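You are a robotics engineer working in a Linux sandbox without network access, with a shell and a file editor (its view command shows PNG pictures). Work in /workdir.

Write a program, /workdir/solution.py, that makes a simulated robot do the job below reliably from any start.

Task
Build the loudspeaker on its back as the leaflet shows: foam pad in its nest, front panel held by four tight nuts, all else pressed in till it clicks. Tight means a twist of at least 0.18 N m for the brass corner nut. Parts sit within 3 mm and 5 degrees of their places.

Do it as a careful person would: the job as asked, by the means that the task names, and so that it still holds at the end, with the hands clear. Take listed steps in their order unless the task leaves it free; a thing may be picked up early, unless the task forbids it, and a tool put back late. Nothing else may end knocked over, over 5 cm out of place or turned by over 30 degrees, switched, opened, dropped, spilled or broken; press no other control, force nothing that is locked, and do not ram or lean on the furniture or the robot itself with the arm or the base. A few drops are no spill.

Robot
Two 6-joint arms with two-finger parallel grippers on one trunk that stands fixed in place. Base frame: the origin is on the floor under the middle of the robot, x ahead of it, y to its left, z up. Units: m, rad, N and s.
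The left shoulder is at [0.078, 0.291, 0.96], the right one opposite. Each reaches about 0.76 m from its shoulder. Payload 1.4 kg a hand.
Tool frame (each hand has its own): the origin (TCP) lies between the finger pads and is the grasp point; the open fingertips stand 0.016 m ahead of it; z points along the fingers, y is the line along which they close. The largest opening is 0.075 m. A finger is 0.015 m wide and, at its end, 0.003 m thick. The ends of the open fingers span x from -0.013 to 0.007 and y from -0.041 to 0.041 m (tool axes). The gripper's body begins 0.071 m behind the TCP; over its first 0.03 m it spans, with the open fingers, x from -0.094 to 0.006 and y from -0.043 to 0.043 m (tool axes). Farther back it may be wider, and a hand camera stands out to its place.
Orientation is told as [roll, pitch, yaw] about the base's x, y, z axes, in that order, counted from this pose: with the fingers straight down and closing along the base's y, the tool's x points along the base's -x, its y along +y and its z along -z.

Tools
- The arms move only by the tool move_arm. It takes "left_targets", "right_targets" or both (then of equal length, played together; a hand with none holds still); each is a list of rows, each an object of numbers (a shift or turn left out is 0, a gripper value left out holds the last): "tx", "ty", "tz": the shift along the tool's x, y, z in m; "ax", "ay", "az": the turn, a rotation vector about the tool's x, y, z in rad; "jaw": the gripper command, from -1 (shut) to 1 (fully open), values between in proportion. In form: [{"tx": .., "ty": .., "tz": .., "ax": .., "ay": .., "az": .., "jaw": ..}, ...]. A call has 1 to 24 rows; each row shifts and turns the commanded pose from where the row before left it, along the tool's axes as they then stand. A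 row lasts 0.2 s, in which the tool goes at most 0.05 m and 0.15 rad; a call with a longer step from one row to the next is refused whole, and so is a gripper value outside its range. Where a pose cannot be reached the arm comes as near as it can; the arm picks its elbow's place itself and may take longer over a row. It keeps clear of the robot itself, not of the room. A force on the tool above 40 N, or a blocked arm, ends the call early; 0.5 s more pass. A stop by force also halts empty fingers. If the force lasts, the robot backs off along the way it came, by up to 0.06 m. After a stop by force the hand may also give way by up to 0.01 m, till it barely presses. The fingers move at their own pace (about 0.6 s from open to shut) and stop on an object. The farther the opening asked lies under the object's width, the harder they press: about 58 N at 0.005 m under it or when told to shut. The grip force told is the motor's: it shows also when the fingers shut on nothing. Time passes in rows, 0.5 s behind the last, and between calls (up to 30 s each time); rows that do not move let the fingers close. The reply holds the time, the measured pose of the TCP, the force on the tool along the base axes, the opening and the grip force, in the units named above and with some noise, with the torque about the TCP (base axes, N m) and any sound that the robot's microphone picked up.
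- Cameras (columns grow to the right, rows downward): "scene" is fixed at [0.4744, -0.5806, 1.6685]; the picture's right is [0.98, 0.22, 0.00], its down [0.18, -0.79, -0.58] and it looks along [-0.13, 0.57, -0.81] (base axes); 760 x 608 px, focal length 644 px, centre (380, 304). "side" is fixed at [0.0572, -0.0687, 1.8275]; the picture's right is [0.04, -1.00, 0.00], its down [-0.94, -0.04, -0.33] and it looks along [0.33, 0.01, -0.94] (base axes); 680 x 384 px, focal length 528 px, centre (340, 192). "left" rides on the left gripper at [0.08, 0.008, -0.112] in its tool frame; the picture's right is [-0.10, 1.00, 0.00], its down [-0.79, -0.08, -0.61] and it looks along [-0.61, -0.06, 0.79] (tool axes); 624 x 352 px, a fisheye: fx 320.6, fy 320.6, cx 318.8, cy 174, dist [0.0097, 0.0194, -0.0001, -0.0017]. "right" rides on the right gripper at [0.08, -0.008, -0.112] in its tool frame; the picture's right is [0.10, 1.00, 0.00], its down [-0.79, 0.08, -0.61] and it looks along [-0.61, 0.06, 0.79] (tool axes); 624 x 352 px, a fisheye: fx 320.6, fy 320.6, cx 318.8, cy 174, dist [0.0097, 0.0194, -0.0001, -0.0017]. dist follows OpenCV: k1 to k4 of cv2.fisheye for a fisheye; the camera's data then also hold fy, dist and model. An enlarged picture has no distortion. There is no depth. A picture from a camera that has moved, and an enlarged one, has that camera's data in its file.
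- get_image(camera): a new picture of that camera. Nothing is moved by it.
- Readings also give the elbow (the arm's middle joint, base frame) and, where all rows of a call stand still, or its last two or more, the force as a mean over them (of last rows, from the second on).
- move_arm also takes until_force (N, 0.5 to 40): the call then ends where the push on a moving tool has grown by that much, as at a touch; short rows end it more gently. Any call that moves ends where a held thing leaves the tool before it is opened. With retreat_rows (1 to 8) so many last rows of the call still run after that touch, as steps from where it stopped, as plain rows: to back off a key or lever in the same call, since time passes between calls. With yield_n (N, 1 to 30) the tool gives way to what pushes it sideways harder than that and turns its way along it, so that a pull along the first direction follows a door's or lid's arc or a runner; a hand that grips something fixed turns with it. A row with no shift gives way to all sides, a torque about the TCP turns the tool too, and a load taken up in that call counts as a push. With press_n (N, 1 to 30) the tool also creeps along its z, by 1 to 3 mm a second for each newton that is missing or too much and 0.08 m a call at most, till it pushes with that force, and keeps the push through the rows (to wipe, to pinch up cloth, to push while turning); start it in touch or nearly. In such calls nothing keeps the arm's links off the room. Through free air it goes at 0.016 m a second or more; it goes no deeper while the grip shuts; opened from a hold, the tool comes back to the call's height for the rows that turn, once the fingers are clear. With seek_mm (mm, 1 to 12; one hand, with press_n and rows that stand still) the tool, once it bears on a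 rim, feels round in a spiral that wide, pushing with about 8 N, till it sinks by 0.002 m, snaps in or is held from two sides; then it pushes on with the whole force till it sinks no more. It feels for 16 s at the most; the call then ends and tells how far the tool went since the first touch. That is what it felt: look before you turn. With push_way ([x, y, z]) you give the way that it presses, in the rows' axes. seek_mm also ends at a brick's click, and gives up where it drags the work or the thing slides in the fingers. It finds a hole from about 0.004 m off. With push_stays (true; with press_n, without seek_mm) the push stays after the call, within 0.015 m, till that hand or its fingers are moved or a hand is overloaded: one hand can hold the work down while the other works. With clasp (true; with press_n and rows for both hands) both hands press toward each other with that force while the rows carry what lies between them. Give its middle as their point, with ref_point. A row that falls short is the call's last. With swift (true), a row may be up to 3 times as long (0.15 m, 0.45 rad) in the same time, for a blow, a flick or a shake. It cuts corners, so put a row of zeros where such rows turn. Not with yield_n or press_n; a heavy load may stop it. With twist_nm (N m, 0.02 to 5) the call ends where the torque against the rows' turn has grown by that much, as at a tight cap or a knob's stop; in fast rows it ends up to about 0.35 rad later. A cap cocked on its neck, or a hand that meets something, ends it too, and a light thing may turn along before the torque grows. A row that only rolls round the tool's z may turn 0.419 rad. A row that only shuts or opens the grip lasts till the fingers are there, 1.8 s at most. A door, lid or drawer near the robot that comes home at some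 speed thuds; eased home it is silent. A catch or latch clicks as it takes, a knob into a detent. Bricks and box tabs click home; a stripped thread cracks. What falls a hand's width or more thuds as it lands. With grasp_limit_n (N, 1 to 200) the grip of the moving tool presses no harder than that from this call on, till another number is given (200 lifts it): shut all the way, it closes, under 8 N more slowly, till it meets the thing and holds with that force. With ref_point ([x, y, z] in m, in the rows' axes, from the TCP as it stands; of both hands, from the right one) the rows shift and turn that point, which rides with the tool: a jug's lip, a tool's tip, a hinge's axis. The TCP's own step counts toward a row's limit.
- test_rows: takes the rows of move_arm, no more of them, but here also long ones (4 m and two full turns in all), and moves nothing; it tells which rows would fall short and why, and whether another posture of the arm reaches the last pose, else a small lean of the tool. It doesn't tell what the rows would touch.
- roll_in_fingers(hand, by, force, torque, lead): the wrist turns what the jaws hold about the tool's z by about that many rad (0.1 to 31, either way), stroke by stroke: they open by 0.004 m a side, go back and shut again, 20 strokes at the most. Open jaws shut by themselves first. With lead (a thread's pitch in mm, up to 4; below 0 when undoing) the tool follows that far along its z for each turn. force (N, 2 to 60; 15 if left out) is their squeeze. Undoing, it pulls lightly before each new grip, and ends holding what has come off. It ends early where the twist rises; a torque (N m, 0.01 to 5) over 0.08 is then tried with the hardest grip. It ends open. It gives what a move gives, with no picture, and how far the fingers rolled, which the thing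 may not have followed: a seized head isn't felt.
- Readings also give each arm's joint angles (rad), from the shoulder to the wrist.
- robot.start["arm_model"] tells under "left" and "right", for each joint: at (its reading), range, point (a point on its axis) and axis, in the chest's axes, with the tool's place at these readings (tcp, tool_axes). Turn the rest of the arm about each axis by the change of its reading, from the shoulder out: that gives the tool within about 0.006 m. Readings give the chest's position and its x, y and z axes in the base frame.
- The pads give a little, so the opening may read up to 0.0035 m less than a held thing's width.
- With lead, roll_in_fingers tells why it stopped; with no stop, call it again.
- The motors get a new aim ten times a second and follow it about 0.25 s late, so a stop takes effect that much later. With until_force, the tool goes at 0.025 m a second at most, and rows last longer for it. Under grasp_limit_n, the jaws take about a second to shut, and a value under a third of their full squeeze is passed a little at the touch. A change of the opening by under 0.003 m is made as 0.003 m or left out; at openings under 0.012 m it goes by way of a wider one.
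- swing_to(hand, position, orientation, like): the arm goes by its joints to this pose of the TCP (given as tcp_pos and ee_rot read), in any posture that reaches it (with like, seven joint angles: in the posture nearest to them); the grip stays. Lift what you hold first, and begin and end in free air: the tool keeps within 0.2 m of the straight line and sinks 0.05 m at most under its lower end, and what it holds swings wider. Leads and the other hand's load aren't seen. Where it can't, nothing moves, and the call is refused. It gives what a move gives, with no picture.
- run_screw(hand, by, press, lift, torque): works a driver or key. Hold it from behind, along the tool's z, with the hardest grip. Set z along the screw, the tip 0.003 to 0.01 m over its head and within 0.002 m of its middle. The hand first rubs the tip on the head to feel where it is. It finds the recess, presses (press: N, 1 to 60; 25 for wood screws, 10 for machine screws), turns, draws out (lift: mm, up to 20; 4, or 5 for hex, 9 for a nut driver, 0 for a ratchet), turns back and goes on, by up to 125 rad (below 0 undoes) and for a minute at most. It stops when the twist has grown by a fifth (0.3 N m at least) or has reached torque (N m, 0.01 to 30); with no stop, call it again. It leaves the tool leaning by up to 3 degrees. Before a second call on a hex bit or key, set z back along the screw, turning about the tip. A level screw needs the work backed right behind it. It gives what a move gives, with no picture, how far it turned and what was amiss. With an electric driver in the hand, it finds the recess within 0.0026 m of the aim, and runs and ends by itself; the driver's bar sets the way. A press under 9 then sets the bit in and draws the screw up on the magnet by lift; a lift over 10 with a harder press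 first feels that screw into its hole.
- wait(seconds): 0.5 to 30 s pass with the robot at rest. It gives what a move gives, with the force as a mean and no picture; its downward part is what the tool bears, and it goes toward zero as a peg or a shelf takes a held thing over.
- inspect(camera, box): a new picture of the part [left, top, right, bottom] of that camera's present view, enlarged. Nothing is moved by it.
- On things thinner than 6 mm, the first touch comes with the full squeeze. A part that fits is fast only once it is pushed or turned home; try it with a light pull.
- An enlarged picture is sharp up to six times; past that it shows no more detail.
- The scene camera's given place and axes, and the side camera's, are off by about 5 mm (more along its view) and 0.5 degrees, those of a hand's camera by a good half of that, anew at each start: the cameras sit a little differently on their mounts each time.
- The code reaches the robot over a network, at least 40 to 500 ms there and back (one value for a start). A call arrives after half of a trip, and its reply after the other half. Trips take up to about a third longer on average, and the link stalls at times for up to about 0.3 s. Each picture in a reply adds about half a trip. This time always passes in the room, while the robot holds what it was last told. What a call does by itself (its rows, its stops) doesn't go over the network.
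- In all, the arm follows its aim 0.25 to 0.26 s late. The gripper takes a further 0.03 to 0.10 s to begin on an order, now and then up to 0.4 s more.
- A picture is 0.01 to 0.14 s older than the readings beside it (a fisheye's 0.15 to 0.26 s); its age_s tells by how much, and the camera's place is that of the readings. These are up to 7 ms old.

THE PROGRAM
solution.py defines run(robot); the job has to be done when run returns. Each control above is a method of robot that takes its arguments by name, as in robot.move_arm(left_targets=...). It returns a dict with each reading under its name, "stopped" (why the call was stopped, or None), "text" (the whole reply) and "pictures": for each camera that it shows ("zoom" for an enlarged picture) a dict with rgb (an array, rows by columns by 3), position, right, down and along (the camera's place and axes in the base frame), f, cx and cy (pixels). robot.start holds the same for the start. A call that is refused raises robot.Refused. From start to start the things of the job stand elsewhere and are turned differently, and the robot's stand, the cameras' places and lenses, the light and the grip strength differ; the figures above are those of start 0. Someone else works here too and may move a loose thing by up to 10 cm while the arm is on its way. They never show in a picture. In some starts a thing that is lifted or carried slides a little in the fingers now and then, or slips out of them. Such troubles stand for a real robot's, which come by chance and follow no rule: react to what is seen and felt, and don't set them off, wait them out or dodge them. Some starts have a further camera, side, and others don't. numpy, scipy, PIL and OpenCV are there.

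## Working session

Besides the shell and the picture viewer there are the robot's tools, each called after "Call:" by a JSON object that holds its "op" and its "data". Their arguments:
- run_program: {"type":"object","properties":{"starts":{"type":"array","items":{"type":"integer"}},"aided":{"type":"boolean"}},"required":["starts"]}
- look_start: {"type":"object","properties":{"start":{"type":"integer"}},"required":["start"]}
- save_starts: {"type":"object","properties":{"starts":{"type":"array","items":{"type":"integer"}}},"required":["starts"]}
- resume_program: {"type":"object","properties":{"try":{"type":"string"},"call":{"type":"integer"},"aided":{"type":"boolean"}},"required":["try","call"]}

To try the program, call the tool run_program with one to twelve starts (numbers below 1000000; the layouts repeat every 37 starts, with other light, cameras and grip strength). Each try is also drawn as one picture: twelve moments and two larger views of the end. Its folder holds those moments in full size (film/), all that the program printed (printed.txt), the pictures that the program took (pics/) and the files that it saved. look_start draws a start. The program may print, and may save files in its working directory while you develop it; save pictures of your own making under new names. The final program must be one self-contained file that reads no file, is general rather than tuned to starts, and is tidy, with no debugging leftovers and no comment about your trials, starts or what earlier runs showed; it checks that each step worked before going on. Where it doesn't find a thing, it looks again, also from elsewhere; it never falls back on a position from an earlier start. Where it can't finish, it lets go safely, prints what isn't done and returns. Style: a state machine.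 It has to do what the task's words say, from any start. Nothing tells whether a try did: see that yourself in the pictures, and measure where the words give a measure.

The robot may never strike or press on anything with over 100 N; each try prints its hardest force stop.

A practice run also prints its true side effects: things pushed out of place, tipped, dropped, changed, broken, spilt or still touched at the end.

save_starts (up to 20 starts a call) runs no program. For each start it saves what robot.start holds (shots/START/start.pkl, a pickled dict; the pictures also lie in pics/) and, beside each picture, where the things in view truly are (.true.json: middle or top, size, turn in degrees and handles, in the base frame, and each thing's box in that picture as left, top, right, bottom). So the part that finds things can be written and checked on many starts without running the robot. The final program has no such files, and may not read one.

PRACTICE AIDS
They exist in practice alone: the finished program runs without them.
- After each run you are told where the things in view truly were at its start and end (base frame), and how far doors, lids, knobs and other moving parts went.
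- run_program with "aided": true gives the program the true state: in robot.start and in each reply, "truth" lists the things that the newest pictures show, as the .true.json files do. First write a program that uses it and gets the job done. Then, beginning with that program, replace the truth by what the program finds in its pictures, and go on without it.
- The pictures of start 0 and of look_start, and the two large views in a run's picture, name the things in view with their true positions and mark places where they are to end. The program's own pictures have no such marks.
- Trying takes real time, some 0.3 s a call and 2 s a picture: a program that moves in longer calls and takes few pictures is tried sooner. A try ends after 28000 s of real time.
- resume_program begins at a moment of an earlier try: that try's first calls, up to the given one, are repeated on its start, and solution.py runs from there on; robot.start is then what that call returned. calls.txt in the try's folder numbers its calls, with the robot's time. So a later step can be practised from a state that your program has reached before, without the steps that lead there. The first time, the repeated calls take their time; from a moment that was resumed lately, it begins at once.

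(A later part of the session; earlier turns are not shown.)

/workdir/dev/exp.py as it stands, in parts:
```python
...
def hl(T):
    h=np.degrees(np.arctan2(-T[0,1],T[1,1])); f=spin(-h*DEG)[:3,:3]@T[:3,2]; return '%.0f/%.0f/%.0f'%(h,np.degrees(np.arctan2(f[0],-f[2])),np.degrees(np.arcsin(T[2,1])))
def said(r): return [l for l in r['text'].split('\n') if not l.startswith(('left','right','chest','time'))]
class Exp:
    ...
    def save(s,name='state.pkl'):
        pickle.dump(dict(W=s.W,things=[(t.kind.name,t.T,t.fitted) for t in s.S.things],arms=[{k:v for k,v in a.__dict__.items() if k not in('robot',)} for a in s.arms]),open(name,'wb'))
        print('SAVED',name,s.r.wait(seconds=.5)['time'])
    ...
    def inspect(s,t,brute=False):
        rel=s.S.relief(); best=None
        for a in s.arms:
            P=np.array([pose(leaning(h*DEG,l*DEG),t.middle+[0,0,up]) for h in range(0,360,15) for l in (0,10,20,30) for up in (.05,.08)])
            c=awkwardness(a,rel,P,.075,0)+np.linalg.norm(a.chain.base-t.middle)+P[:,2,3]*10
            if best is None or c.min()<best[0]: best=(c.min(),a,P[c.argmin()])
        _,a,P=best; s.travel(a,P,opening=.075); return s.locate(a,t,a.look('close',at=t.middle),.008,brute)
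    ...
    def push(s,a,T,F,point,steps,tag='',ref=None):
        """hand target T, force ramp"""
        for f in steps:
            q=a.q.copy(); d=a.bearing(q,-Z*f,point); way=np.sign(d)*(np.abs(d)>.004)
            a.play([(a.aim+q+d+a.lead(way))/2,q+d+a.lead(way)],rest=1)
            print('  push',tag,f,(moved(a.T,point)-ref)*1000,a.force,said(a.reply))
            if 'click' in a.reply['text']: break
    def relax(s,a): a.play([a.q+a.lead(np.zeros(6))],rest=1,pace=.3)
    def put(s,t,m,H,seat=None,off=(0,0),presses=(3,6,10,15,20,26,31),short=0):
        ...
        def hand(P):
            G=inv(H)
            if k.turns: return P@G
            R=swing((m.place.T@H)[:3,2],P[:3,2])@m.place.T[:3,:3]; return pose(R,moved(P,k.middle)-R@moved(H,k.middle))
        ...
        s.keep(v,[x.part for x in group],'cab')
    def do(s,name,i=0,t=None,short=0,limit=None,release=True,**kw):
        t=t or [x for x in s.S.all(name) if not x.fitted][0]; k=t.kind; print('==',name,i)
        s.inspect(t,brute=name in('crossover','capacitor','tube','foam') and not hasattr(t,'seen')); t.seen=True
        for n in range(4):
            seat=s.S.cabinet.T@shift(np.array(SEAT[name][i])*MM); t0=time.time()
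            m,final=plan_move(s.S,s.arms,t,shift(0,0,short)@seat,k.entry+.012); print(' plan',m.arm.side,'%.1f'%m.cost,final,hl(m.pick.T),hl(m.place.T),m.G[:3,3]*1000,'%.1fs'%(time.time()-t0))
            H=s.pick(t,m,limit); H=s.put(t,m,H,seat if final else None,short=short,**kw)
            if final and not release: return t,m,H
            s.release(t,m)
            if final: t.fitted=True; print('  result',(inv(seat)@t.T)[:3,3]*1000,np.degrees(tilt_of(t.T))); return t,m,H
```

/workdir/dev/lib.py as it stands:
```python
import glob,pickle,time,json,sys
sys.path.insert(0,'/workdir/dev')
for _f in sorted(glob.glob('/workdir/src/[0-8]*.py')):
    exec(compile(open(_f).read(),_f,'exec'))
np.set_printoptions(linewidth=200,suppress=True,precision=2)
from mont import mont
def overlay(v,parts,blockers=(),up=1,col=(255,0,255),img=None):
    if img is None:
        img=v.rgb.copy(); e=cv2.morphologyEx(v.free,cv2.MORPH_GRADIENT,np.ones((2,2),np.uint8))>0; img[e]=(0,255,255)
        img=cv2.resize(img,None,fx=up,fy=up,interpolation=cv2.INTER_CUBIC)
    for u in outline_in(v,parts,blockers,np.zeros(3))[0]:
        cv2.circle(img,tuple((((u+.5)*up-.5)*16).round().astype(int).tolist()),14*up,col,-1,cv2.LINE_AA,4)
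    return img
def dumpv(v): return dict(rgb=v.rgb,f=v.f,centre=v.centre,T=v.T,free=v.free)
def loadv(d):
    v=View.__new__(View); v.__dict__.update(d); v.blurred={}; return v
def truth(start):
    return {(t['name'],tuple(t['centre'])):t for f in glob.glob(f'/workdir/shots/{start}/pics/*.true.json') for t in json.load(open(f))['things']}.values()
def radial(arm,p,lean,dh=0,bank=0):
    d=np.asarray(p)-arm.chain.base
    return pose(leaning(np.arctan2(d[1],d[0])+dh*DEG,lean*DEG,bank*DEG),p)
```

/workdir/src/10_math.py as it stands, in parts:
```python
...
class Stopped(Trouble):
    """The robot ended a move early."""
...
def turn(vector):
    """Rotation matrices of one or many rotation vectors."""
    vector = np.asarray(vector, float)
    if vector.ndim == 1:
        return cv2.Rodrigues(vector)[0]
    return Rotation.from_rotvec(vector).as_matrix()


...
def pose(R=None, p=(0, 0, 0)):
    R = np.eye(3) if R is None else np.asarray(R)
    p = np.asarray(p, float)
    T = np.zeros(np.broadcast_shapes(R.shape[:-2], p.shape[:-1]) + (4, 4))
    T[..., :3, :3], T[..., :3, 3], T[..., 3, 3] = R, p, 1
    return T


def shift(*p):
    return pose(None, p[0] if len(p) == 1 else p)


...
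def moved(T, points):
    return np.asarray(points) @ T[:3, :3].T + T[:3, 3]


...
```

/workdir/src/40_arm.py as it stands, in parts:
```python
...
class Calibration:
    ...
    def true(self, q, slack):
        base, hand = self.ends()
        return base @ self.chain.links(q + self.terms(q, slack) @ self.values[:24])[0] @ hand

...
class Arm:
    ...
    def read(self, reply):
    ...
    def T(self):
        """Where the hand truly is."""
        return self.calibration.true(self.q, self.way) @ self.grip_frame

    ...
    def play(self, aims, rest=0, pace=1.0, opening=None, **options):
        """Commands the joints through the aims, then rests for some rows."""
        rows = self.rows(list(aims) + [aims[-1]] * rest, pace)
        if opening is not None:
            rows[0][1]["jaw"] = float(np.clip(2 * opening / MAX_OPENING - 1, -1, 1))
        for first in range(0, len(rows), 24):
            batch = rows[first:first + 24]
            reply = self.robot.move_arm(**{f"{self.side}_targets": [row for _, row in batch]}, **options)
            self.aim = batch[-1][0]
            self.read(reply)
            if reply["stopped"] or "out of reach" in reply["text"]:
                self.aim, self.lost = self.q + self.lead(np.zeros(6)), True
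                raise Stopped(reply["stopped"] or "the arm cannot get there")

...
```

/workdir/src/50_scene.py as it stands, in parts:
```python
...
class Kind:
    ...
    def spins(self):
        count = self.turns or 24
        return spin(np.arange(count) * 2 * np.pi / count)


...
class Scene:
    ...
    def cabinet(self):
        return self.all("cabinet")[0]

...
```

View /workdir/view/m.jpg

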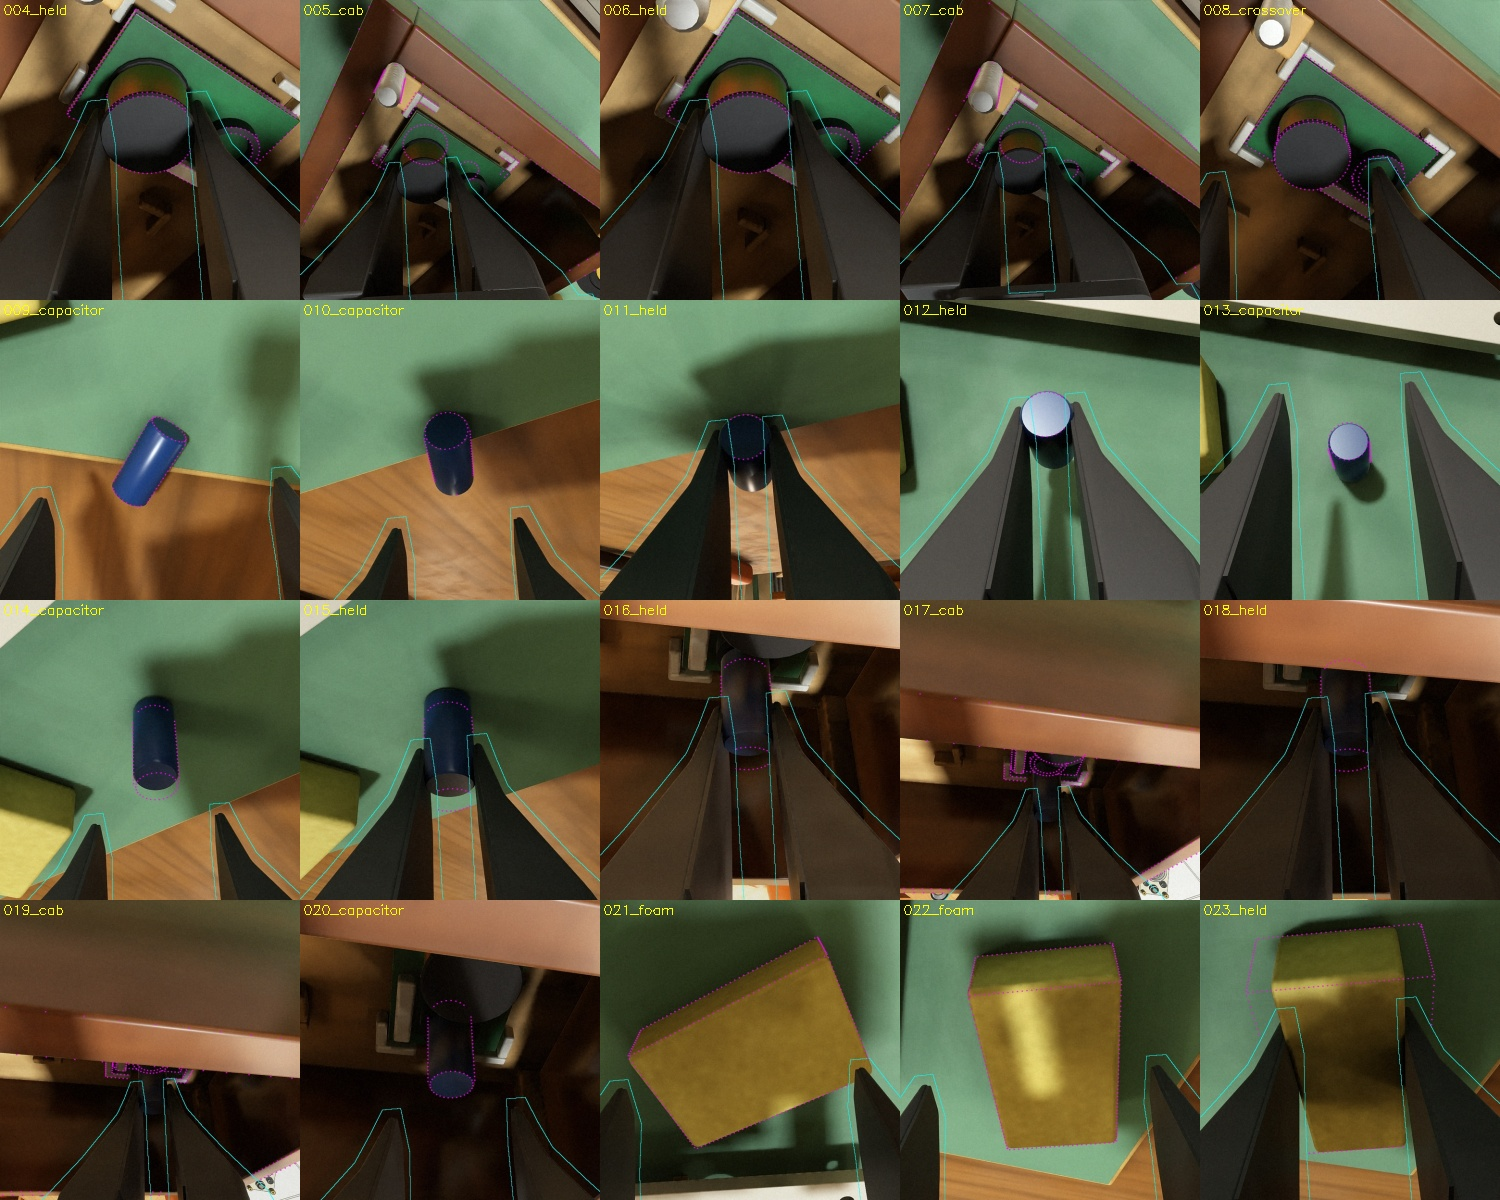

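View /workdir/runs/014_start2/film.png

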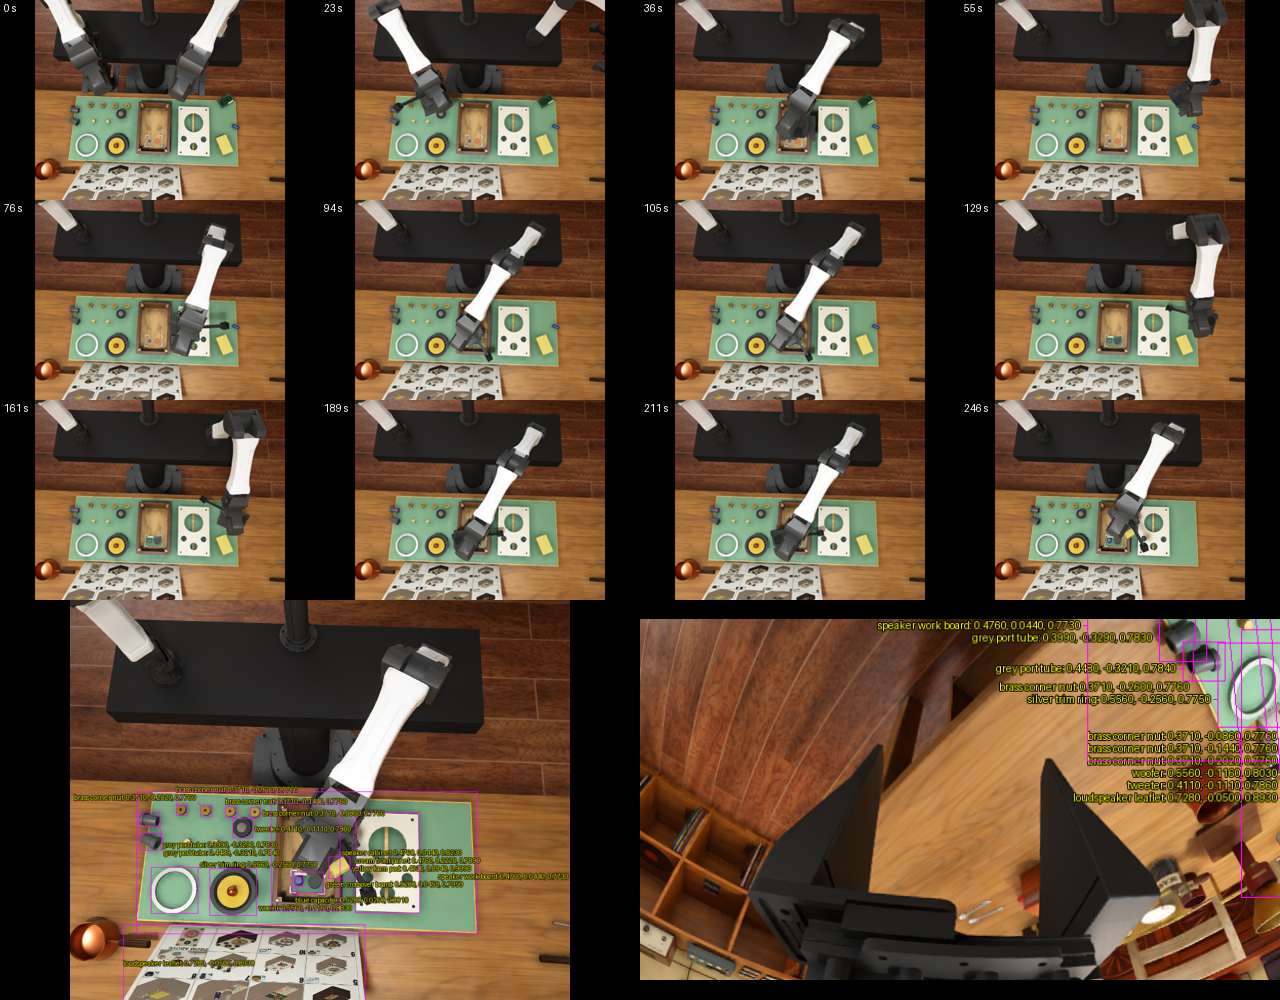

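```bash
cd /workdir && ls runs/014_start2/pics/*zoom.png | tail -16 | tr '\n' ' '; python3 - <<'E'
import cv2,glob,numpy as np
fs=sorted(glob.glob('runs/014_start2/my*.jpg'))
pick=[(8,(200,220,460,480)),(9,(180,190,440,450)),(11,(180,130,440,390)),(12,(180,200,440,460)),(13,(180,170,440,430)),(19,(180,190,440,450))]
ims=[cv2.resize(cv2.imread(fs[i])[b[1]:b[3],b[0]:b[2]],(480,480),interpolation=cv2.INTER_CUBIC) for i,b in pick]
ims=[(255*(im/255.)**.6).astype(np.uint8) for im in ims]
cv2.imwrite('view/m.jpg',np.vstack([np.hstack(ims[i:i+3]) for i in range(0,6,3)]))
E
python3 -c "
import json,glob
for f in sorted(glob.glob('/workdir/shots/2/pics/*scene.true.json')):
    for t in json.load(open(f))['things']:
        if 'capac' in t['name'] or 'nut' in t['name']: print(t)
"
```

```text
runs/014_start2/pics/080_zoom.png runs/014_start2/pics/085_zoom.png runs/014_start2/pics/088_zoom.png runs/014_start2/pics/097_zoom.png runs/014_start2/pics/101_zoom.png runs/014_start2/pics/106_zoom.png runs/014_start2/pics/109_zoom.png runs/014_start2/pics/114_zoom.png runs/014_start2/pics/119_zoom.png runs/014_start2/pics/120_zoom.png runs/014_start2/pics/123_zoom.png runs/014_start2/pics/124_zoom.png runs/014_start2/pics/147_zoom.png runs/014_start2/pics/150_zoom.png runs/014_start2/pics/153_zoom.png runs/014_start2/pics/162_zoom.png {'name': 'blue capacitor', 'centre': [0.45, 0.416, 0.779], 'size': [0.016, 0.016, 0.032], 'yaw': -21.0, 'tilt': 90, 'foot_top_z': [0.769, 0.789], 'box': [598, 377, 623, 394]}
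{'name': 'brass corner nut', 'centre': [0.371, -0.086, 0.776], 'size': [0.023, 0.023, 0.011], 'yaw': -90.0, 'tilt': 0, 'foot_top_z': [0.771, 0.782], 'box': [274, 315, 289, 331]}
{'name': 'brass corner nut', 'centre': [0.371, -0.144, 0.776], 'size': [0.023, 0.023, 0.011], 'yaw': -90.0, 'tilt': 0, 'foot_top_z': [0.771, 0.782], 'box': [236, 314, 252, 330]}
{'name': 'brass corner nut', 'centre': [0.371, -0.202, 0.776], 'size': [0.023, 0.023, 0.011], 'yaw': -90.0, 'tilt': 0, 'foot_top_z': [0.771, 0.782], 'box': [198, 312, 215, 328]}
{'name': 'brass corner nut', 'centre': [0.371, -0.26, 0.776], 'size': [0.023, 0.023, 0.011], 'yaw': -90.0, 'tilt': 0, 'foot_top_z': [0.771, 0.782], 'box': [161, 311, 178, 327]}
```

View /workdir/view/m.jpg

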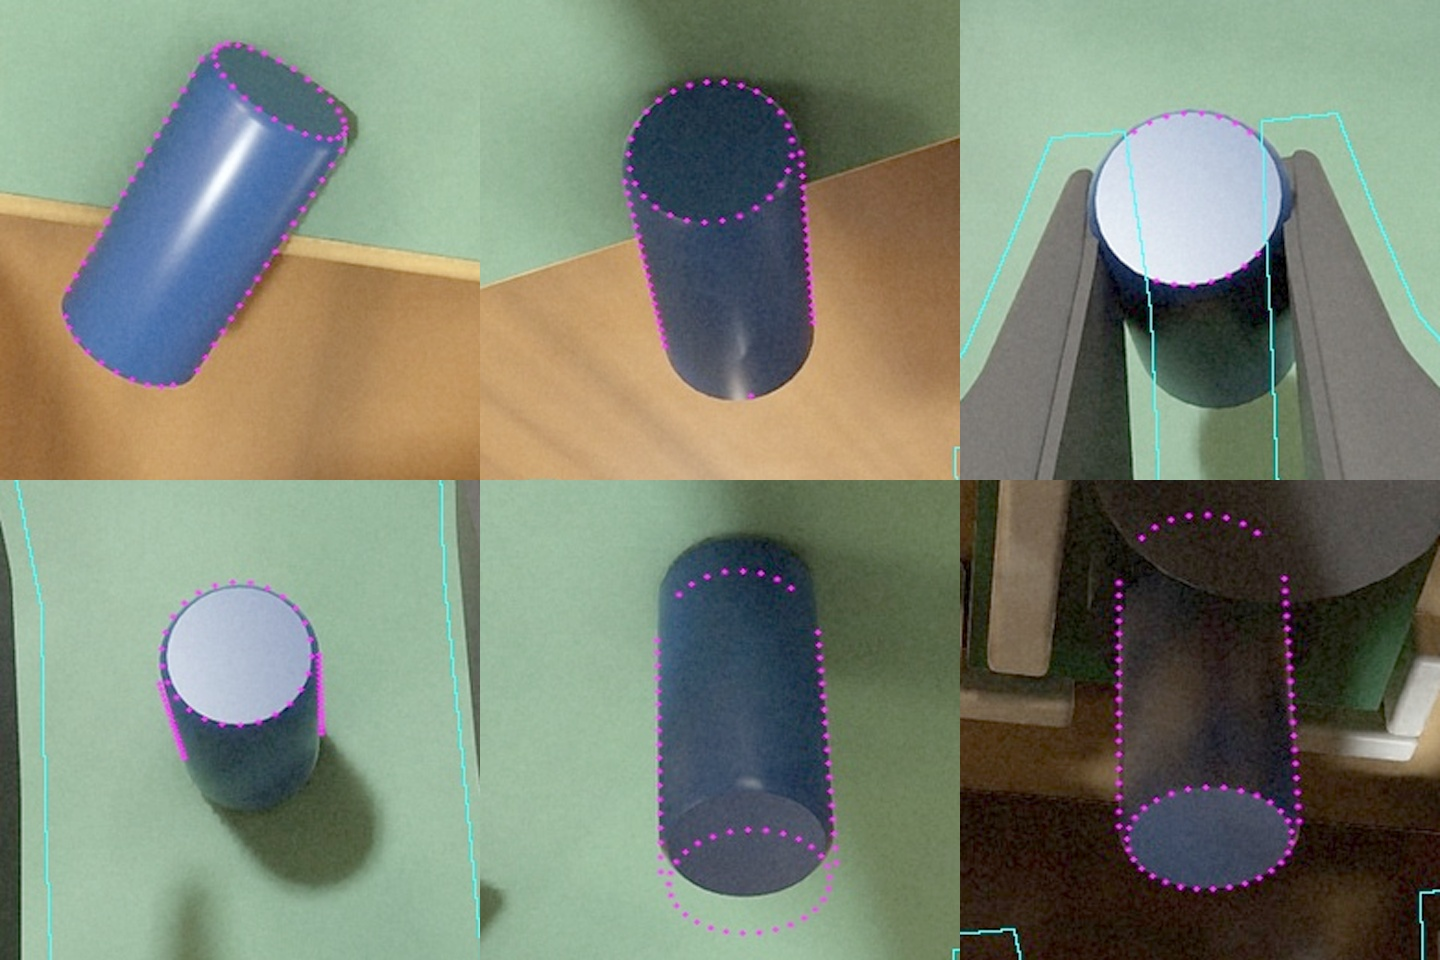

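```bash
cd /workdir && grep -n wait runs/014_start2/calls.txt; python3 - <<'E'
import re
p='dev/exp.py'; s=open(p).read()
s=s.replace("if 'click' in a.reply['text']: break","if 'heard' in a.reply['text']: break")
s=s.replace("def do(s,name,i=0,t=None,short=0,limit=None,release=True,**kw):","def do(s,name,i=0,t=None,short=0,limit=None,release=True,flip=False,**kw):")
s=s.replace("t.seen=True\n","t.seen=True\n        if flip: t.T=t.T@shift(k.middle)@pose(turn(X*np.pi))@shift(-k.middle)\n")
open(p,'w').write(s)
p='src/40_arm.py'; s=open(p).read()
s=s.replace('raise Stopped(reply["stopped"] or "the arm cannot get there")','raise Stopped(reply["stopped"] or reply["text"])')
open(p,'w').write(s)
E
cat > solution.py <<'E'
import sys; sys.path.insert(0,'/workdir/dev')
from exp import *
def run(robot):
    e=Exp(robot,'/workdir/runs/014_start2/s1.pkl')
    e.do('capacitor',flip=True); e.save('s2.pkl')
    e.do('foam',limit=6,presses=(3,)); e.save('s3.pkl')
    e.do('panel',presses=(3,6,10)); e.save('s4.pkl')
E
```

```text
26:26 52.2 s wait
64:64 114.8 s wait
121:121 213.0 s wait
```

Call:
{"op": "resume_program", "data": {"try": "014_start2", "call": 64, "aided": true}}

```text
start 2: the program crashed; ended at 247 s after 73 calls; force stops 0; side effects: spk foam is still touched; picture: runs/015_start2/film.png
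truly, at the start (base frame, m): yellow foam pad middle [0.533, 0.358, 0.784], turned 113.0 degrees; cream front panel middle [0.476, 0.222, 0.789], turned -90.0 degrees; green crossover board middle [0.328, 0.375, 0.785], turned 123.0 degrees; blue capacitor middle [0.45, 0.416, 0.779], turned -21.0 degrees; brass corner nut middle [0.371, -0.086, 0.776], turned -90.0 degrees; brass corner nut middle [0.371, -0.144, 0.776], turned -90.0 degrees; brass corner nut middle [0.371, -0.202, 0.776], turned -90.0 degrees; brass corner nut middle [0.371, -0.26, 0.776], turned -90.0 degrees; woofer middle [0.556, -0.116, 0.803], turned -90.0 degrees; silver trim ring middle [0.556, -0.256, 0.775], turned -90.0 degrees; tweeter middle [0.411, -0.111, 0.786], turned -163.0 degrees; grey port tube middle [0.398, -0.329, 0.783], turned -10.0 degrees; grey port tube middle [0.452, -0.324, 0.785], turned -117.0 degrees; speaker cabinet middle [0.476, 0.044, 0.823], turned -90.0 degrees; speaker work board middle [0.476, 0.044, 0.773], turned -90.0 degrees
truly, at the end (base frame, m): yellow foam pad middle [0.486, 0.085, 0.906], turned -56.0 degrees; cream front panel middle [0.476, 0.222, 0.789], turned -90.0 degrees; green crossover board middle [0.528, 0.044, 0.795], turned -90.0 degrees; blue capacitor middle [0.528, 0.026, 0.801], turned -41.0 degrees; brass corner nut middle [0.371, -0.086, 0.776], turned -90.0 degrees; brass corner nut middle [0.371, -0.144, 0.776], turned -90.0 degrees; brass corner nut middle [0.371, -0.202, 0.776], turned -90.0 degrees; brass corner nut middle [0.371, -0.26, 0.776], turned -90.0 degrees; woofer middle [0.556, -0.116, 0.803], turned -90.0 degrees; silver trim ring middle [0.556, -0.256, 0.775], turned -90.0 degrees; tweeter middle [0.411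, -0.111, 0.786], turned -163.0 degrees; grey port tube middle [0.399, -0.329, 0.783], turned -10.0 degrees; grey port tube middle [0.448, -0.321, 0.784], turned 167.0 degrees; speaker cabinet middle [0.476, 0.044, 0.823], turned -90.0 degrees; speaker work board middle [0.476, 0.044, 0.773], turned -90.0 degrees; loudspeaker leaflet middle [0.728, -0.05, 0.893], turned -90.0 degrees
truly, parts that move: lighter trigger slides from 0 (shut) to 3 (open) mm: -0 at the start, -0 to -0 on the way, -0 at the end
.18  1.71  0.71  8.08 16.13 -0.45]
  pick 22/9/-1 [-1.18  0.84 -0.15 -2.59  2.15  4.85] [ 0.72 -0.02 -1.07]
  width 0.0423 2.8 []
  in hand 0.42 152 [ -2.5   -3.08  -0.   -17.47 -14.67   6.36]
  lifted [ 1.61  1.62  2.99  0.15 -7.83  1.52] [-0.1 -0.2 -0.7] 0.0392
Traceback (most recent call last):
  File "solution.py", line 6, in run
    e.do('foam',limit=6,presses=(3,)); e.save('s3.pkl')
    ~~~~^^^^^^^^^^^^^^^^^^^^^^^^^^^^^
  File "/workdir/dev/exp.py", line 127, in do
    H=s.pick(t,m,limit); H=s.put(t,m,H,seat if final else None,short=short,**kw)
                           ~~~~~^^^^^^^^^^^^^^^^^^^^^^^^^^^^^^^^^^^^^^^^^^^^^^^^
  File "/workdir/dev/exp.py", line 99, in put
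    s.travel(a,shift(0,0,up)@hand(s.S.cabinet.T@rel),t,H)
    ~~~~~~~~^^^^^^^^^^^^^^^^^^^^^^^^^^^^^^^^^^^^^^^^^^^^^
  File "/workdir/dev/exp.py", line 34, in travel
    s.travel2(a,T,held,H,opening)
    ~~~~~~~~~^^^^^^^^^^^^^^^^^^^^
  File "/workdir/dev/exp.py", line 38, in travel2
    a.follow(route(a,s.S.relief(held),a.joints(T),pts),opening=opening)
    ~~~~~~~~^^^^^^^^^^^^^^^^^^^^^^^^^^^^^^^^^^^^^^^^^^^^^^^^^^^^^^^^^^^
  File "/workdir/src/40_arm.py", line 244, in follow
    self.play(aims, rest, pace, **options)
    ~~~~~~~~~^^^^^^^^^^^^^^^^^^^^^^^^^^^^^
  File "/workdir/src/40_arm.py", line 225, in play
    raise Stopped(reply["stopped"] or reply["text"])
lib.Stopped: time: 247.3
left_tcp_pos: [0.496, 0.0892, 0.9268]
left_ee_rot: [0.159, -0.013, -2.548]
left_force: [3.9, -1.4, 0.7]
left_ft_torque: [0.02, -0.01, 0.03]
left_gripper_width: 0.0392
left_grasp_force: 4.3
left_joint angles: [0.503, 0.646, 0.0, 1.189, 1.171, 1.489, -2.039]
left_elbow: [0.2169, 0.2141, 1.171]
left hand out of reach, approached as far as the arm can: row 3 (row 3: joint 6 at its end (1 is at the shoulder); short by 0.016 m and 0.14 rad)
right_tcp_pos: [0.2246, -0.5092, 1.0316]
right_ee_rot: [-0.002, -0.038, -0.97]
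right_force: [0.9, 0.0, -1.6]
right_ft_torque: [-0.01, 0.0, 0.03]
right_gripper_width: 0.0749
right_grasp_force: 0.0
right_joint angles: [-0.911, 0.129, 0.0, 1.475, 1.499, 1.574, 0.059]
right_elbow: [0.0931, -0.343, 1.2219]
left joints allow a turn about the tool's z of: [0.0, -1.571]
chest position: [0.0001, 0.0, 0.96]
chest axes: [[1.0, 0.0, 0.0], [0.0, 1.0, 0.0], [0.0, 0.0, 1.0]]
```

```bash
cd /workdir && cut -c1-200 runs/015_start2/printed.txt | head -42; grep -n wait runs/015_start2/calls.txt; python3 - <<'E'
p='dev/exp.py'; s=open(p).read()
s=s.replace("if k.turns: return P@G","if k.turns: return min(P@k.spins()@G,key=lambda T:np.linalg.norm(gap(T,m.place.T)[3:]))")
open(p,'w').write(s)
E
cat > solution.py <<'E'
import sys; sys.path.insert(0,'/workdir/dev')
from exp import *
def run(robot):
    e=Exp(robot,'/workdir/runs/015_start2/s2.pkl')
    e.do('foam',limit=6,presses=(3,)); e.save('s3.pkl')
    e.do('panel',presses=(3,6,10)); e.save('s4.pkl')
E
```

```text
== capacitor 0
  locate capacitor 0.76 71 [ 1.21  2.89  0.08  3.77 -1.4   9.97]
 plan left 4.5 False 70/35/0 105/-55/0 [10.98  0.   31.24] 1.8s
  locate capacitor 0.76 66 [ 0.56  0.48  0.37  4.63 -1.74 -6.21]
  pick 70/35/0 [ 0.28 -1.25 -1.15 -0.99  2.56 -0.17] [-0.62 -0.26 -1.16]
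  width 0.0147 51.8 []
  in hand 0.80 17 [ -1.55  -0.54   0.33  -9.21   1.74 -15.01]
  lifted [ 1.74 -1.08  0.07 -2.13  2.87 -0.95] [-0.3 -0.5 -1.8] 0.0147
  in hand 0.92 15 [ -0.83  -0.18  -0.03   0.25 -12.33   0.02]
  locate capacitor 0.67 58 [ 1.77 -2.51 -3.17  2.94 -3.8   0.28]
 plan left 1.9 True 60/25/-1 -75/25/0 [-3.44  0.   31.02] 0.4s
  locate capacitor 0.41 73 [-3.   -2.    0.    3.12  4.7   0.7 ]
  pick 60/25/-1 [-0.68 -1.27 -1.3  -0.69  3.89 -2.76] [-1.54 -0.02 -1.9 ]
  width 0.015 52.1 []
  in hand 0.61 46 [ 2.56 -1.71  0.97  3.73  3.2   0.87]
  lifted [ 0.41 -1.03 -0.52 -0.7   4.13 -5.88] [-0.1 -1.3 -1.3] 0.015
  in hand 0.60 38 [ -0.98  -0.13   1.18   2.93 -13.96  -1.29]
  cabinet 0.48 214 [ 0.72 -0.15  0.06] [-1.55  2.26  2.96]
  in hand 0.67 41 [-0.49  0.05  0.94  1.47 -2.28 -0.76]
  cabinet 0.47 241 [-0.    0.13 -0.87] [-1.46  2.2  -6.44]
  hover -75/23/-1 False [0.68 0.92 7.73] [    1.67     3.9  -2355.99]
  entered [1.58 0.31 6.3 ] [-3.1  1.6  0.5] []
  down [ 2.05 -0.01  6.27] [ 3.8 -0.5  3.4] []
  push capacitor 3 [2.24 1.13 5.8 ] [-0.4 -1.6  4.5] []
  push capacitor 6 [2.53 1.51 4.82] [ 1.9 -1.3 11.5] []
  push capacitor 10 [2.36 2.56 3.46] [ 2.1 -0.5 15.4] []
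  push capacitor 15 [0.68 2.81 1.92] [ 1.   1.1 18.9] []
  push capacitor 20 [-1.63  4.02 -1.59] [-0.3  0.8 21.2] []
  push capacitor 26 [-3.38  5.18 -7.16] [ 2.   0.2 26.6] []
  push capacitor 31 [ -5.8    2.98 -10.15] [ 1.1  0.3 32.4] []
  locate capacitor 0.43 66 [-3.1   0.15 -0.01 -1.63  7.21 -0.2 ]
  result [-0.26  1.01  5.37] 0.3035406536035517
SAVED s2.pkl 216.6
== foam 0
  locate foam 0.64 194 [  2.26   0.85  -2.19 -33.68  -7.02  -9.68]
 plan left 2.7 True 22/10/-2 -0/10/-0 [-14.72   0.    26.67] 0.1s
  locate foam 0.56 197 [-0.18  1.71  0.71  8.08 16.13 -0.45]
  pick 22/9/-1 [-1.18  0.84 -0.15 -2.59  2.15  4.85] [ 0.72 -0.02 -1.07]
  width 0.0423 2.8 []
  in hand 0.42 152 [ -2.5   -3.08  -0.   -17.47 -14.67   6.36]
  lifted [ 1.61  1.62  2.99  0.15 -7.83  1.52] [-0.1 -0.2 -0.7] 0.0392
Traceback (most recent call last):
26:26 52.2 s wait
64:64 114.8 s wait
123:123 216.6 s wait
```

```bash
cd /workdir && python3 - <<'E'
p='dev/exp.py'; s=open(p).read()
s=s.replace("print('==',name,i)","print('==',name,i); z0=t.T[:3,2].copy()")
s=s.replace("if flip: t.T=","if (t.T[:3,2]@z0<0)!=flip: t.T=")
open(p,'w').write(s)
E
cat > solution.py <<'E'
import sys; sys.path.insert(0,'/workdir/dev')
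from exp import *
def run(robot):
    e=Exp(robot,'/workdir/runs/014_start2/s1.pkl')
    e.do('capacitor'); e.save('s2.pkl')
    e.do('foam',limit=6,presses=(3,)); e.save('s3.pkl')
    e.do('panel',presses=(3,6,10)); e.save('s4.pkl')
E
```

```text
(no output)
```

Call:
{"op": "resume_program", "data": {"try": "014_start2", "call": 64, "aided": true}}

```text
start 2: the program ran to its end; ended at 303 s after 115 calls; force stops 0; side effects: none; picture: runs/016_start2/film.png
truly, at the start (base frame, m): yellow foam pad middle [0.533, 0.358, 0.784], turned 113.0 degrees; cream front panel middle [0.476, 0.222, 0.789], turned -90.0 degrees; green crossover board middle [0.328, 0.375, 0.785], turned 123.0 degrees; blue capacitor middle [0.45, 0.416, 0.779], turned -21.0 degrees; brass corner nut middle [0.371, -0.086, 0.776], turned -90.0 degrees; brass corner nut middle [0.371, -0.144, 0.776], turned -90.0 degrees; brass corner nut middle [0.371, -0.202, 0.776], turned -90.0 degrees; brass corner nut middle [0.371, -0.26, 0.776], turned -90.0 degrees; woofer middle [0.556, -0.116, 0.803], turned -90.0 degrees; silver trim ring middle [0.556, -0.256, 0.775], turned -90.0 degrees; tweeter middle [0.411, -0.111, 0.786], turned -163.0 degrees; grey port tube middle [0.398, -0.329, 0.783], turned -10.0 degrees; grey port tube middle [0.452, -0.324, 0.785], turned -117.0 degrees; speaker cabinet middle [0.476, 0.044, 0.823], turned -90.0 degrees; speaker work board middle [0.476, 0.044, 0.773], turned -90.0 degrees
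truly, at the end (base frame, m): yellow foam pad middle [0.432, 0.043, 0.794], turned 90.0 degrees; cream front panel middle [0.476, 0.045, 0.86], turned -90.0 degrees; green crossover board middle [0.528, 0.044, 0.795], turned -90.0 degrees; blue capacitor middle [0.528, 0.025, 0.801], turned 151.0 degrees; brass corner nut middle [0.371, -0.086, 0.776], turned -90.0 degrees; brass corner nut middle [0.371, -0.144, 0.776], turned -90.0 degrees; brass corner nut middle [0.371, -0.202, 0.776], turned -90.0 degrees; brass corner nut middle [0.371, -0.26, 0.776], turned -90.0 degrees; woofer middle [0.556, -0.116, 0.803], turned -90.0 degrees; silver trim ring middle [0.556, -0.256, 0.775], turned -90.0 degrees; tweeter middle [0.411, -0.111, 0.786], turned -163.0 degrees; grey port tube middle [0.399, -0.329, 0.783], turned -10.0 degrees; grey port tube middle [0.448, -0.321, 0.784], turned 167.0 degrees; speaker cabinet middle [0.476, 0.044, 0.823], turned -90.0 degrees; speaker work board middle [0.476, 0.044, 0.773], turned -90.0 degrees; loudspeaker leaflet middle [0.728, -0.05, 0.893], turned -90.0 degrees
-0.2] []
  down [ 0.64 -0.43  0.71] [ 2.8 -1.8  2.2] []
  push capacitor 3 [ 0.11 -0.94 -0.34] [1.4 0.  4.7] []
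  push capacitor 6 [-0.17 -0.52 -1.84] [ 2.5 -1.2 11. ] []
  push capacitor 10 [-1.01  0.25 -3.91] [ 1.8 -2.1 14.9] ['heard: snap']
  locate capacitor 0.56 60 [-0.63  1.25  0.13 -2.72  1.97 -0.16]
  result [-0.33  0.15 -0.62] 0.43356384554665267
SAVED s2.pkl 199.9
== foam 0
  locate foam 0.63 195 [  2.13   1.59  -2.44 -32.38  -7.04  -8.53]
 plan left 2.7 True 23/10/-2 -0/10/-0 [-14.72   0.    26.67] 0.1s
  locate foam 0.49 199 [-1.21  0.58  1.59 12.64 -7.79  1.82]
  pick 23/10/-1 [-1.07 -0.41 -1.73 -0.81  5.09  1.3 ] [-1.07 -0.41 -1.73]
  width 0.043 3.1 []
  in hand 0.32 150 [-1.68  0.11 -0.29 -7.72 32.91  3.91]
  lifted [ 1.2   0.26  3.   -3.55 -6.07 -3.52] [-0.7 -0.5 -1.4] 0.0395
  in hand 0.75 25 [-0.1   0.02 -0.05 -0.77 -2.67  0.7 ]
  cabinet 0.58 192 [0.37 1.   0.2 ] [ 0.59 -3.12  0.44]
  in hand 0.78 24 [ 0.17 -0.    0.09  0.15  4.52 -0.14]
  cabinet 0.62 195 [-0.56 -0.6   0.08] [ 0.19 -3.82  0.97]
  hover 0/12/-1 True [-0.1   0.14 10.03] [   1.66   -0.52 3141.21]
  entered [-1.53  0.99  5.72] [-2.4  1.8  1.1] []
  down [ 1.53 -0.47  1.45] [ 2.6 -2.9  0.5] []
  push foam 3 [1.91 0.25 0.59] [ 1.1 -0.9  2. ] []
  locate foam 0.63 84 [ 4.62 -0.9  -2.94  3.49 -3.01 -6.41]
  result [ 7.55  0.12 -0.57] 0.6089864608415532
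SAVED s3.pkl 245.4
== panel 0
  locate panel 0.61 168 [ 1.    1.37 -1.14 15.79 -8.78  0.13]
 plan left 1.6 True -59/9/1 -59/10/0 [12.55 31.64 10.74] 0.1s
  locate panel 0.64 217 [ -0.26  -2.57  -0.19 -22.81   7.34  -3.8 ]
  pick -59/10/-0 [-2.5  -2.61 -5.47 -5.68  8.05 -4.76] [-2.15 -3.09 -4.42]
  width 0.0325 51.4 []
  in hand 0.65 105 [-0.66 -0.26  0.43  7.83 -2.64 28.5 ]
  lifted [  1.26  -3.16   4.37  -8.1  -12.39  -4.45] [ 0.7  0.  -3.1] 0.0325
  in hand 0.56 99 [ 0.2   0.58 -0.45 -6.99 10.29  1.05]
  cabinet 0.51 113 [ 0.4  -0.93 -0.41] [-0.51 -0.09  0.64]
  in hand 0.55 100 [ 0.44 -0.26  0.02  2.6  -1.69  0.5 ]
  cabinet 0.62 56 [ 0.   -0.19 -0.1 ] [ 0.09 -0.14 -0.84]
  hover -57/11/-0 False [-1.26  0.78 23.11] [ 6.89  4.35 -5.77]
  entered [-1.62  0.27 22.25] [-2.3  0.6  0.5] []
  down [-0.54  0.03 20.87] [ 3.3 -0.7  5.5] []
  push panel 3 [-0.02  3.1  10.74] [ 0.8 -0.8  0.4] []
  push panel 6 [-0.04  3.84  0.36] [ 0.6 -1.7  5.3] []
  push panel 10 [ 0.34  4.49 -2.43] [-1.5 -2.1 10.8] []
  locate panel 0.63 210 [ -1.35  -2.25  -1.41 -22.83  17.25  -1.84]
  result [ 0.4   0.04 -0.95] 0.6537510505033828
SAVED s4.pkl 302.6
```

```bash
cd /workdir; cut -c1-160 runs/016_start2/printed.txt | head -100; grep -n wait runs/016_start2/calls.txt
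```

```text
== capacitor 0
  locate capacitor 0.76 71 [ 1.22  2.95  0.24  3.81 -1.38 12.54]
 plan left 6.1 False 70/-31/-15 -30/60/0 [-9.39  0.   33.73] 1.7s
  locate capacitor 0.78 62 [  3.53   1.99  -0.62   0.32  -0.12 -10.68]
  pick 70/-31/-15 [-0.86 -1.79 -2.47 -7.06  5.96 -1.31] [-0.46 -0.39 -0.19]
  width 0.015 51.6 []
  in hand 0.84 49 [  0.65   0.04   1.18  -1.34 -11.98   1.78]
  lifted [ 0.03  0.58  0.41 -1.75  3.9   3.36] [-0.8 -0.5 -1.5] 0.015
  in hand 0.75 49 [-0.46 -0.54  0.08  2.25 -3.48 -3.  ]
  locate capacitor 0.72 84 [ 0.09  0.09 -0.06  4.3   3.31  0.53]
 plan left 1.9 True -45/25/1 -75/25/0 [-3.44  0.   31.02] 0.5s
  locate capacitor 0.66 72 [-1.59 -1.11 -0.74  6.23  9.75  2.66]
  pick -45/25/1 [-0.18 -1.65  0.63 -2.47  2.96 -2.8 ] [-1.08 -0.16 -0.1 ]
  width 0.0143 51.9 []
  in hand 0.66 37 [-0.49  0.85 -0.23 -8.2  20.82  0.79]
  lifted [-0.25 -0.97  0.48 -5.76  1.19 -3.  ] [-0.3  1.4 -1.3] 0.0143
  in hand 0.78 37 [ -0.76  -0.25   0.91   1.4  -11.62  -0.35]
  cabinet 0.50 266 [-0.02 -2.46 -1.34] [-2.38  2.03 -2.97]
  in hand 0.77 21 [ 0.1   0.24 -0.25 -2.09 16.44  0.72]
  cabinet 0.59 140 [-0.13  2.76  0.69] [0.08 2.73 1.34]
  hover -75/26/0 False [ 1.   -0.88 10.78] [ 23.96  -9.66 533.05]
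  entered [-0.36 -0.11  5.59] [-2.7  1.6 -0.2] []
  down [ 0.64 -0.43  0.71] [ 2.8 -1.8  2.2] []
  push capacitor 3 [ 0.11 -0.94 -0.34] [1.4 0.  4.7] []
  push capacitor 6 [-0.17 -0.52 -1.84] [ 2.5 -1.2 11. ] []
  push capacitor 10 [-1.01  0.25 -3.91] [ 1.8 -2.1 14.9] ['heard: snap']
  locate capacitor 0.56 60 [-0.63  1.25  0.13 -2.72  1.97 -0.16]
  result [-0.33  0.15 -0.62] 0.43356384554665267
SAVED s2.pkl 199.9
== foam 0
  locate foam 0.63 195 [  2.13   1.59  -2.44 -32.38  -7.04  -8.53]
 plan left 2.7 True 23/10/-2 -0/10/-0 [-14.72   0.    26.67] 0.1s
  locate foam 0.49 199 [-1.21  0.58  1.59 12.64 -7.79  1.82]
  pick 23/10/-1 [-1.07 -0.41 -1.73 -0.81  5.09  1.3 ] [-1.07 -0.41 -1.73]
  width 0.043 3.1 []
  in hand 0.32 150 [-1.68  0.11 -0.29 -7.72 32.91  3.91]
  lifted [ 1.2   0.26  3.   -3.55 -6.07 -3.52] [-0.7 -0.5 -1.4] 0.0395
  in hand 0.75 25 [-0.1   0.02 -0.05 -0.77 -2.67  0.7 ]
  cabinet 0.58 192 [0.37 1.   0.2 ] [ 0.59 -3.12  0.44]
  in hand 0.78 24 [ 0.17 -0.    0.09  0.15  4.52 -0.14]
  cabinet 0.62 195 [-0.56 -0.6   0.08] [ 0.19 -3.82  0.97]
  hover 0/12/-1 True [-0.1   0.14 10.03] [   1.66   -0.52 3141.21]
  entered [-1.53  0.99  5.72] [-2.4  1.8  1.1] []
  down [ 1.53 -0.47  1.45] [ 2.6 -2.9  0.5] []
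  push foam 3 [1.91 0.25 0.59] [ 1.1 -0.9  2. ] []
  locate foam 0.63 84 [ 4.62 -0.9  -2.94  3.49 -3.01 -6.41]
  result [ 7.55  0.12 -0.57] 0.6089864608415532
SAVED s3.pkl 245.4
== panel 0
  locate panel 0.61 168 [ 1.    1.37 -1.14 15.79 -8.78  0.13]
 plan left 1.6 True -59/9/1 -59/10/0 [12.55 31.64 10.74] 0.1s
  locate panel 0.64 217 [ -0.26  -2.57  -0.19 -22.81   7.34  -3.8 ]
  pick -59/10/-0 [-2.5  -2.61 -5.47 -5.68  8.05 -4.76] [-2.15 -3.09 -4.42]
  width 0.0325 51.4 []
  in hand 0.65 105 [-0.66 -0.26  0.43  7.83 -2.64 28.5 ]
  lifted [  1.26  -3.16   4.37  -8.1  -12.39  -4.45] [ 0.7  0.  -3.1] 0.0325
  in hand 0.56 99 [ 0.2   0.58 -0.45 -6.99 10.29  1.05]
  cabinet 0.51 113 [ 0.4  -0.93 -0.41] [-0.51 -0.09  0.64]
  in hand 0.55 100 [ 0.44 -0.26  0.02  2.6  -1.69  0.5 ]
  cabinet 0.62 56 [ 0.   -0.19 -0.1 ] [ 0.09 -0.14 -0.84]
  hover -57/11/-0 False [-1.26  0.78 23.11] [ 6.89  4.35 -5.77]
  entered [-1.62  0.27 22.25] [-2.3  0.6  0.5] []
  down [-0.54  0.03 20.87] [ 3.3 -0.7  5.5] []
  push panel 3 [-0.02  3.1  10.74] [ 0.8 -0.8  0.4] []
  push panel 6 [-0.04  3.84  0.36] [ 0.6 -1.7  5.3] []
  push panel 10 [ 0.34  4.49 -2.43] [-1.5 -2.1 10.8] []
  locate panel 0.63 210 [ -1.35  -2.25  -1.41 -22.83  17.25  -1.84]
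  result [ 0.4   0.04 -0.95] 0.6537510505033828
SAVED s4.pkl 302.6
26:26 52.2 s wait
64:64 114.8 s wait
115:115 199.9 s wait
143:143 245.4 s wait
179:179 302.6 s wait
```

```bash
cd /workdir && nproc; free -g | head -2; ls -l --time-style=full-iso runs/016_start2/ | cut -c24-100 | head -40; ls -l --time-style=full-iso runs/013*/printed.txt runs/013*/solution.py runs/013*/pics/000_scene.png| cut -c24-120; tail -1 runs/013_start0/calls.txt
```

```text
2
               total        used        free      shared  buff/cache   available
Mem:               3           0           3           0           0           3

t    3526 1970-01-01 00:00:00.000000000 +0000 calls.txt
t    4096 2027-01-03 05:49:59.420397512 +0000 film
t 1427186 1970-01-01 00:00:00.000000000 +0000 film.png
t  101240 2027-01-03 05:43:01.661306015 +0000 my001_capacitor.jpg
t  108008 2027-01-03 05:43:08.754913219 +0000 my002_capacitor.jpg
t  110301 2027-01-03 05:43:16.208380505 +0000 my003_held.jpg
t  134151 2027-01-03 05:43:27.800699421 +0000 my004_held.jpg
t  120466 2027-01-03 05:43:38.671863337 +0000 my005_capacitor.jpg
t  106082 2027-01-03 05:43:44.419090558 +0000 my006_capacitor.jpg
t  108600 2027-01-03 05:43:53.232382066 +0000 my007_held.jpg
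t  116149 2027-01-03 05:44:07.887452193 +0000 my008_held.jpg
t  117593 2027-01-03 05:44:09.720382762 +0000 my009_cab.jpg
t  109584 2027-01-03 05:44:14.074887979 +0000 my010_held.jpg
t  111577 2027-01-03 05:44:15.529958220 +0000 my011_cab.jpg
t  107582 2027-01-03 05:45:15.024385516 +0000 my012_capacitor.jpg
t  106307 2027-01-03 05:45:22.460918053 +0000 my013_foam.jpg
t  108263 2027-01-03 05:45:29.161291645 +0000 my014_foam.jpg
t  109866 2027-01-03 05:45:46.011398897 +0000 my015_held.jpg
t  114720 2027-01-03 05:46:01.797011258 +0000 my016_held.jpg
t  122240 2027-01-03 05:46:03.596709125 +0000 my017_cab.jpg
t  113675 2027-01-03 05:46:08.248689462 +0000 my018_held.jpg
t  119445 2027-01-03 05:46:09.777942016 +0000 my019_cab.jpg
t  117470 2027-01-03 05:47:02.724576037 +0000 my020_foam.jpg
t  112153 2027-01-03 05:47:08.870167702 +0000 my021_panel.jpg
t  116385 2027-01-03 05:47:15.843860510 +0000 my022_panel.jpg
t  112813 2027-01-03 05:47:54.692878327 +0000 my023_held.jpg
t  109488 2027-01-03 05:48:08.072034537 +0000 my024_held.jpg
t  133710 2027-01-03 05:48:09.838400720 +0000 my025_cab.jpg
t  110326 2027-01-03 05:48:16.364993538 +0000 my026_held.jpg
t  132594 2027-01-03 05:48:18.708393264 +0000 my027_cab.jpg
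t  113335 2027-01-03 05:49:37.946295670 +0000 my028_panel.jpg
t    4096 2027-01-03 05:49:37.898208025 +0000 pics
t    3760 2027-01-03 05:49:38.916815014 +0000 printed.txt
t   41766 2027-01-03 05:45:15.026832225 +0000 s2.pkl
t   41768 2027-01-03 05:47:02.726406478 +0000 s3.pkl
t   41766 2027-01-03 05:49:37.947993821 +0000 s4.pkl
t     280 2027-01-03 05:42:49.644106420 +0000 solution.py
t 697810 1970-01-01 00:00:00.000000000 +0000 runs/013_start0/pics/000_scene.png
t   1301 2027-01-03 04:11:39.832148677 +0000 runs/013_start0/printed.txt
t   3467 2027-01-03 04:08:36.543689440 +0000 runs/013_start0/solution.py
t 625261 1970-01-01 00:00:00.000000000 +0000 runs/013_start3/pics/000_scene.png
t   1561 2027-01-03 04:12:13.204150084 +0000 runs/013_start3/printed.txt
t   3467 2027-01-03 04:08:36.270275564 +0000 runs/013_start3/solution.py
85 172.2 s inspect
```

```bash
cd /workdir
cat > dev/nut1.py <<'E'
from exp import *
def run(robot):
    e=Exp(robot,'/workdir/runs/016_start2/s4.pkl')
    t,m,H=e.do('nut',2,short=.012,presses=(2,4),release=False); a=m.arm
    e.H=H; pickle.dump((e.S.things.index(t),m.arm.side,H),open('held.pkl','wb')); e.save('s5.pkl')
    def show(tag):
        print(tag,hl(a.T),(moved(a.T,H[:3,3])-moved(e.S.cabinet.T,[-.097,-.057,.093]))*1000,a.force,a.opening,said(a.reply))
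        print([ (x['centre'],x['yaw'],x['tilt']) for x in robot.inspect(camera=a.side,box=[220,110,420,310]).get('truth',[]) if 'nut' in x['name']])
    show('start')
    for i in range(4):
        a.read(robot.roll_in_fingers(hand=a.side,by=6.28,force=15,torque=.25,lead=1.0)); show('roll')
E
cat > solution.py <<'E'
import sys; sys.path.insert(0,'/workdir/dev')
from nut1 import run
E
```

```text
(no output)
```

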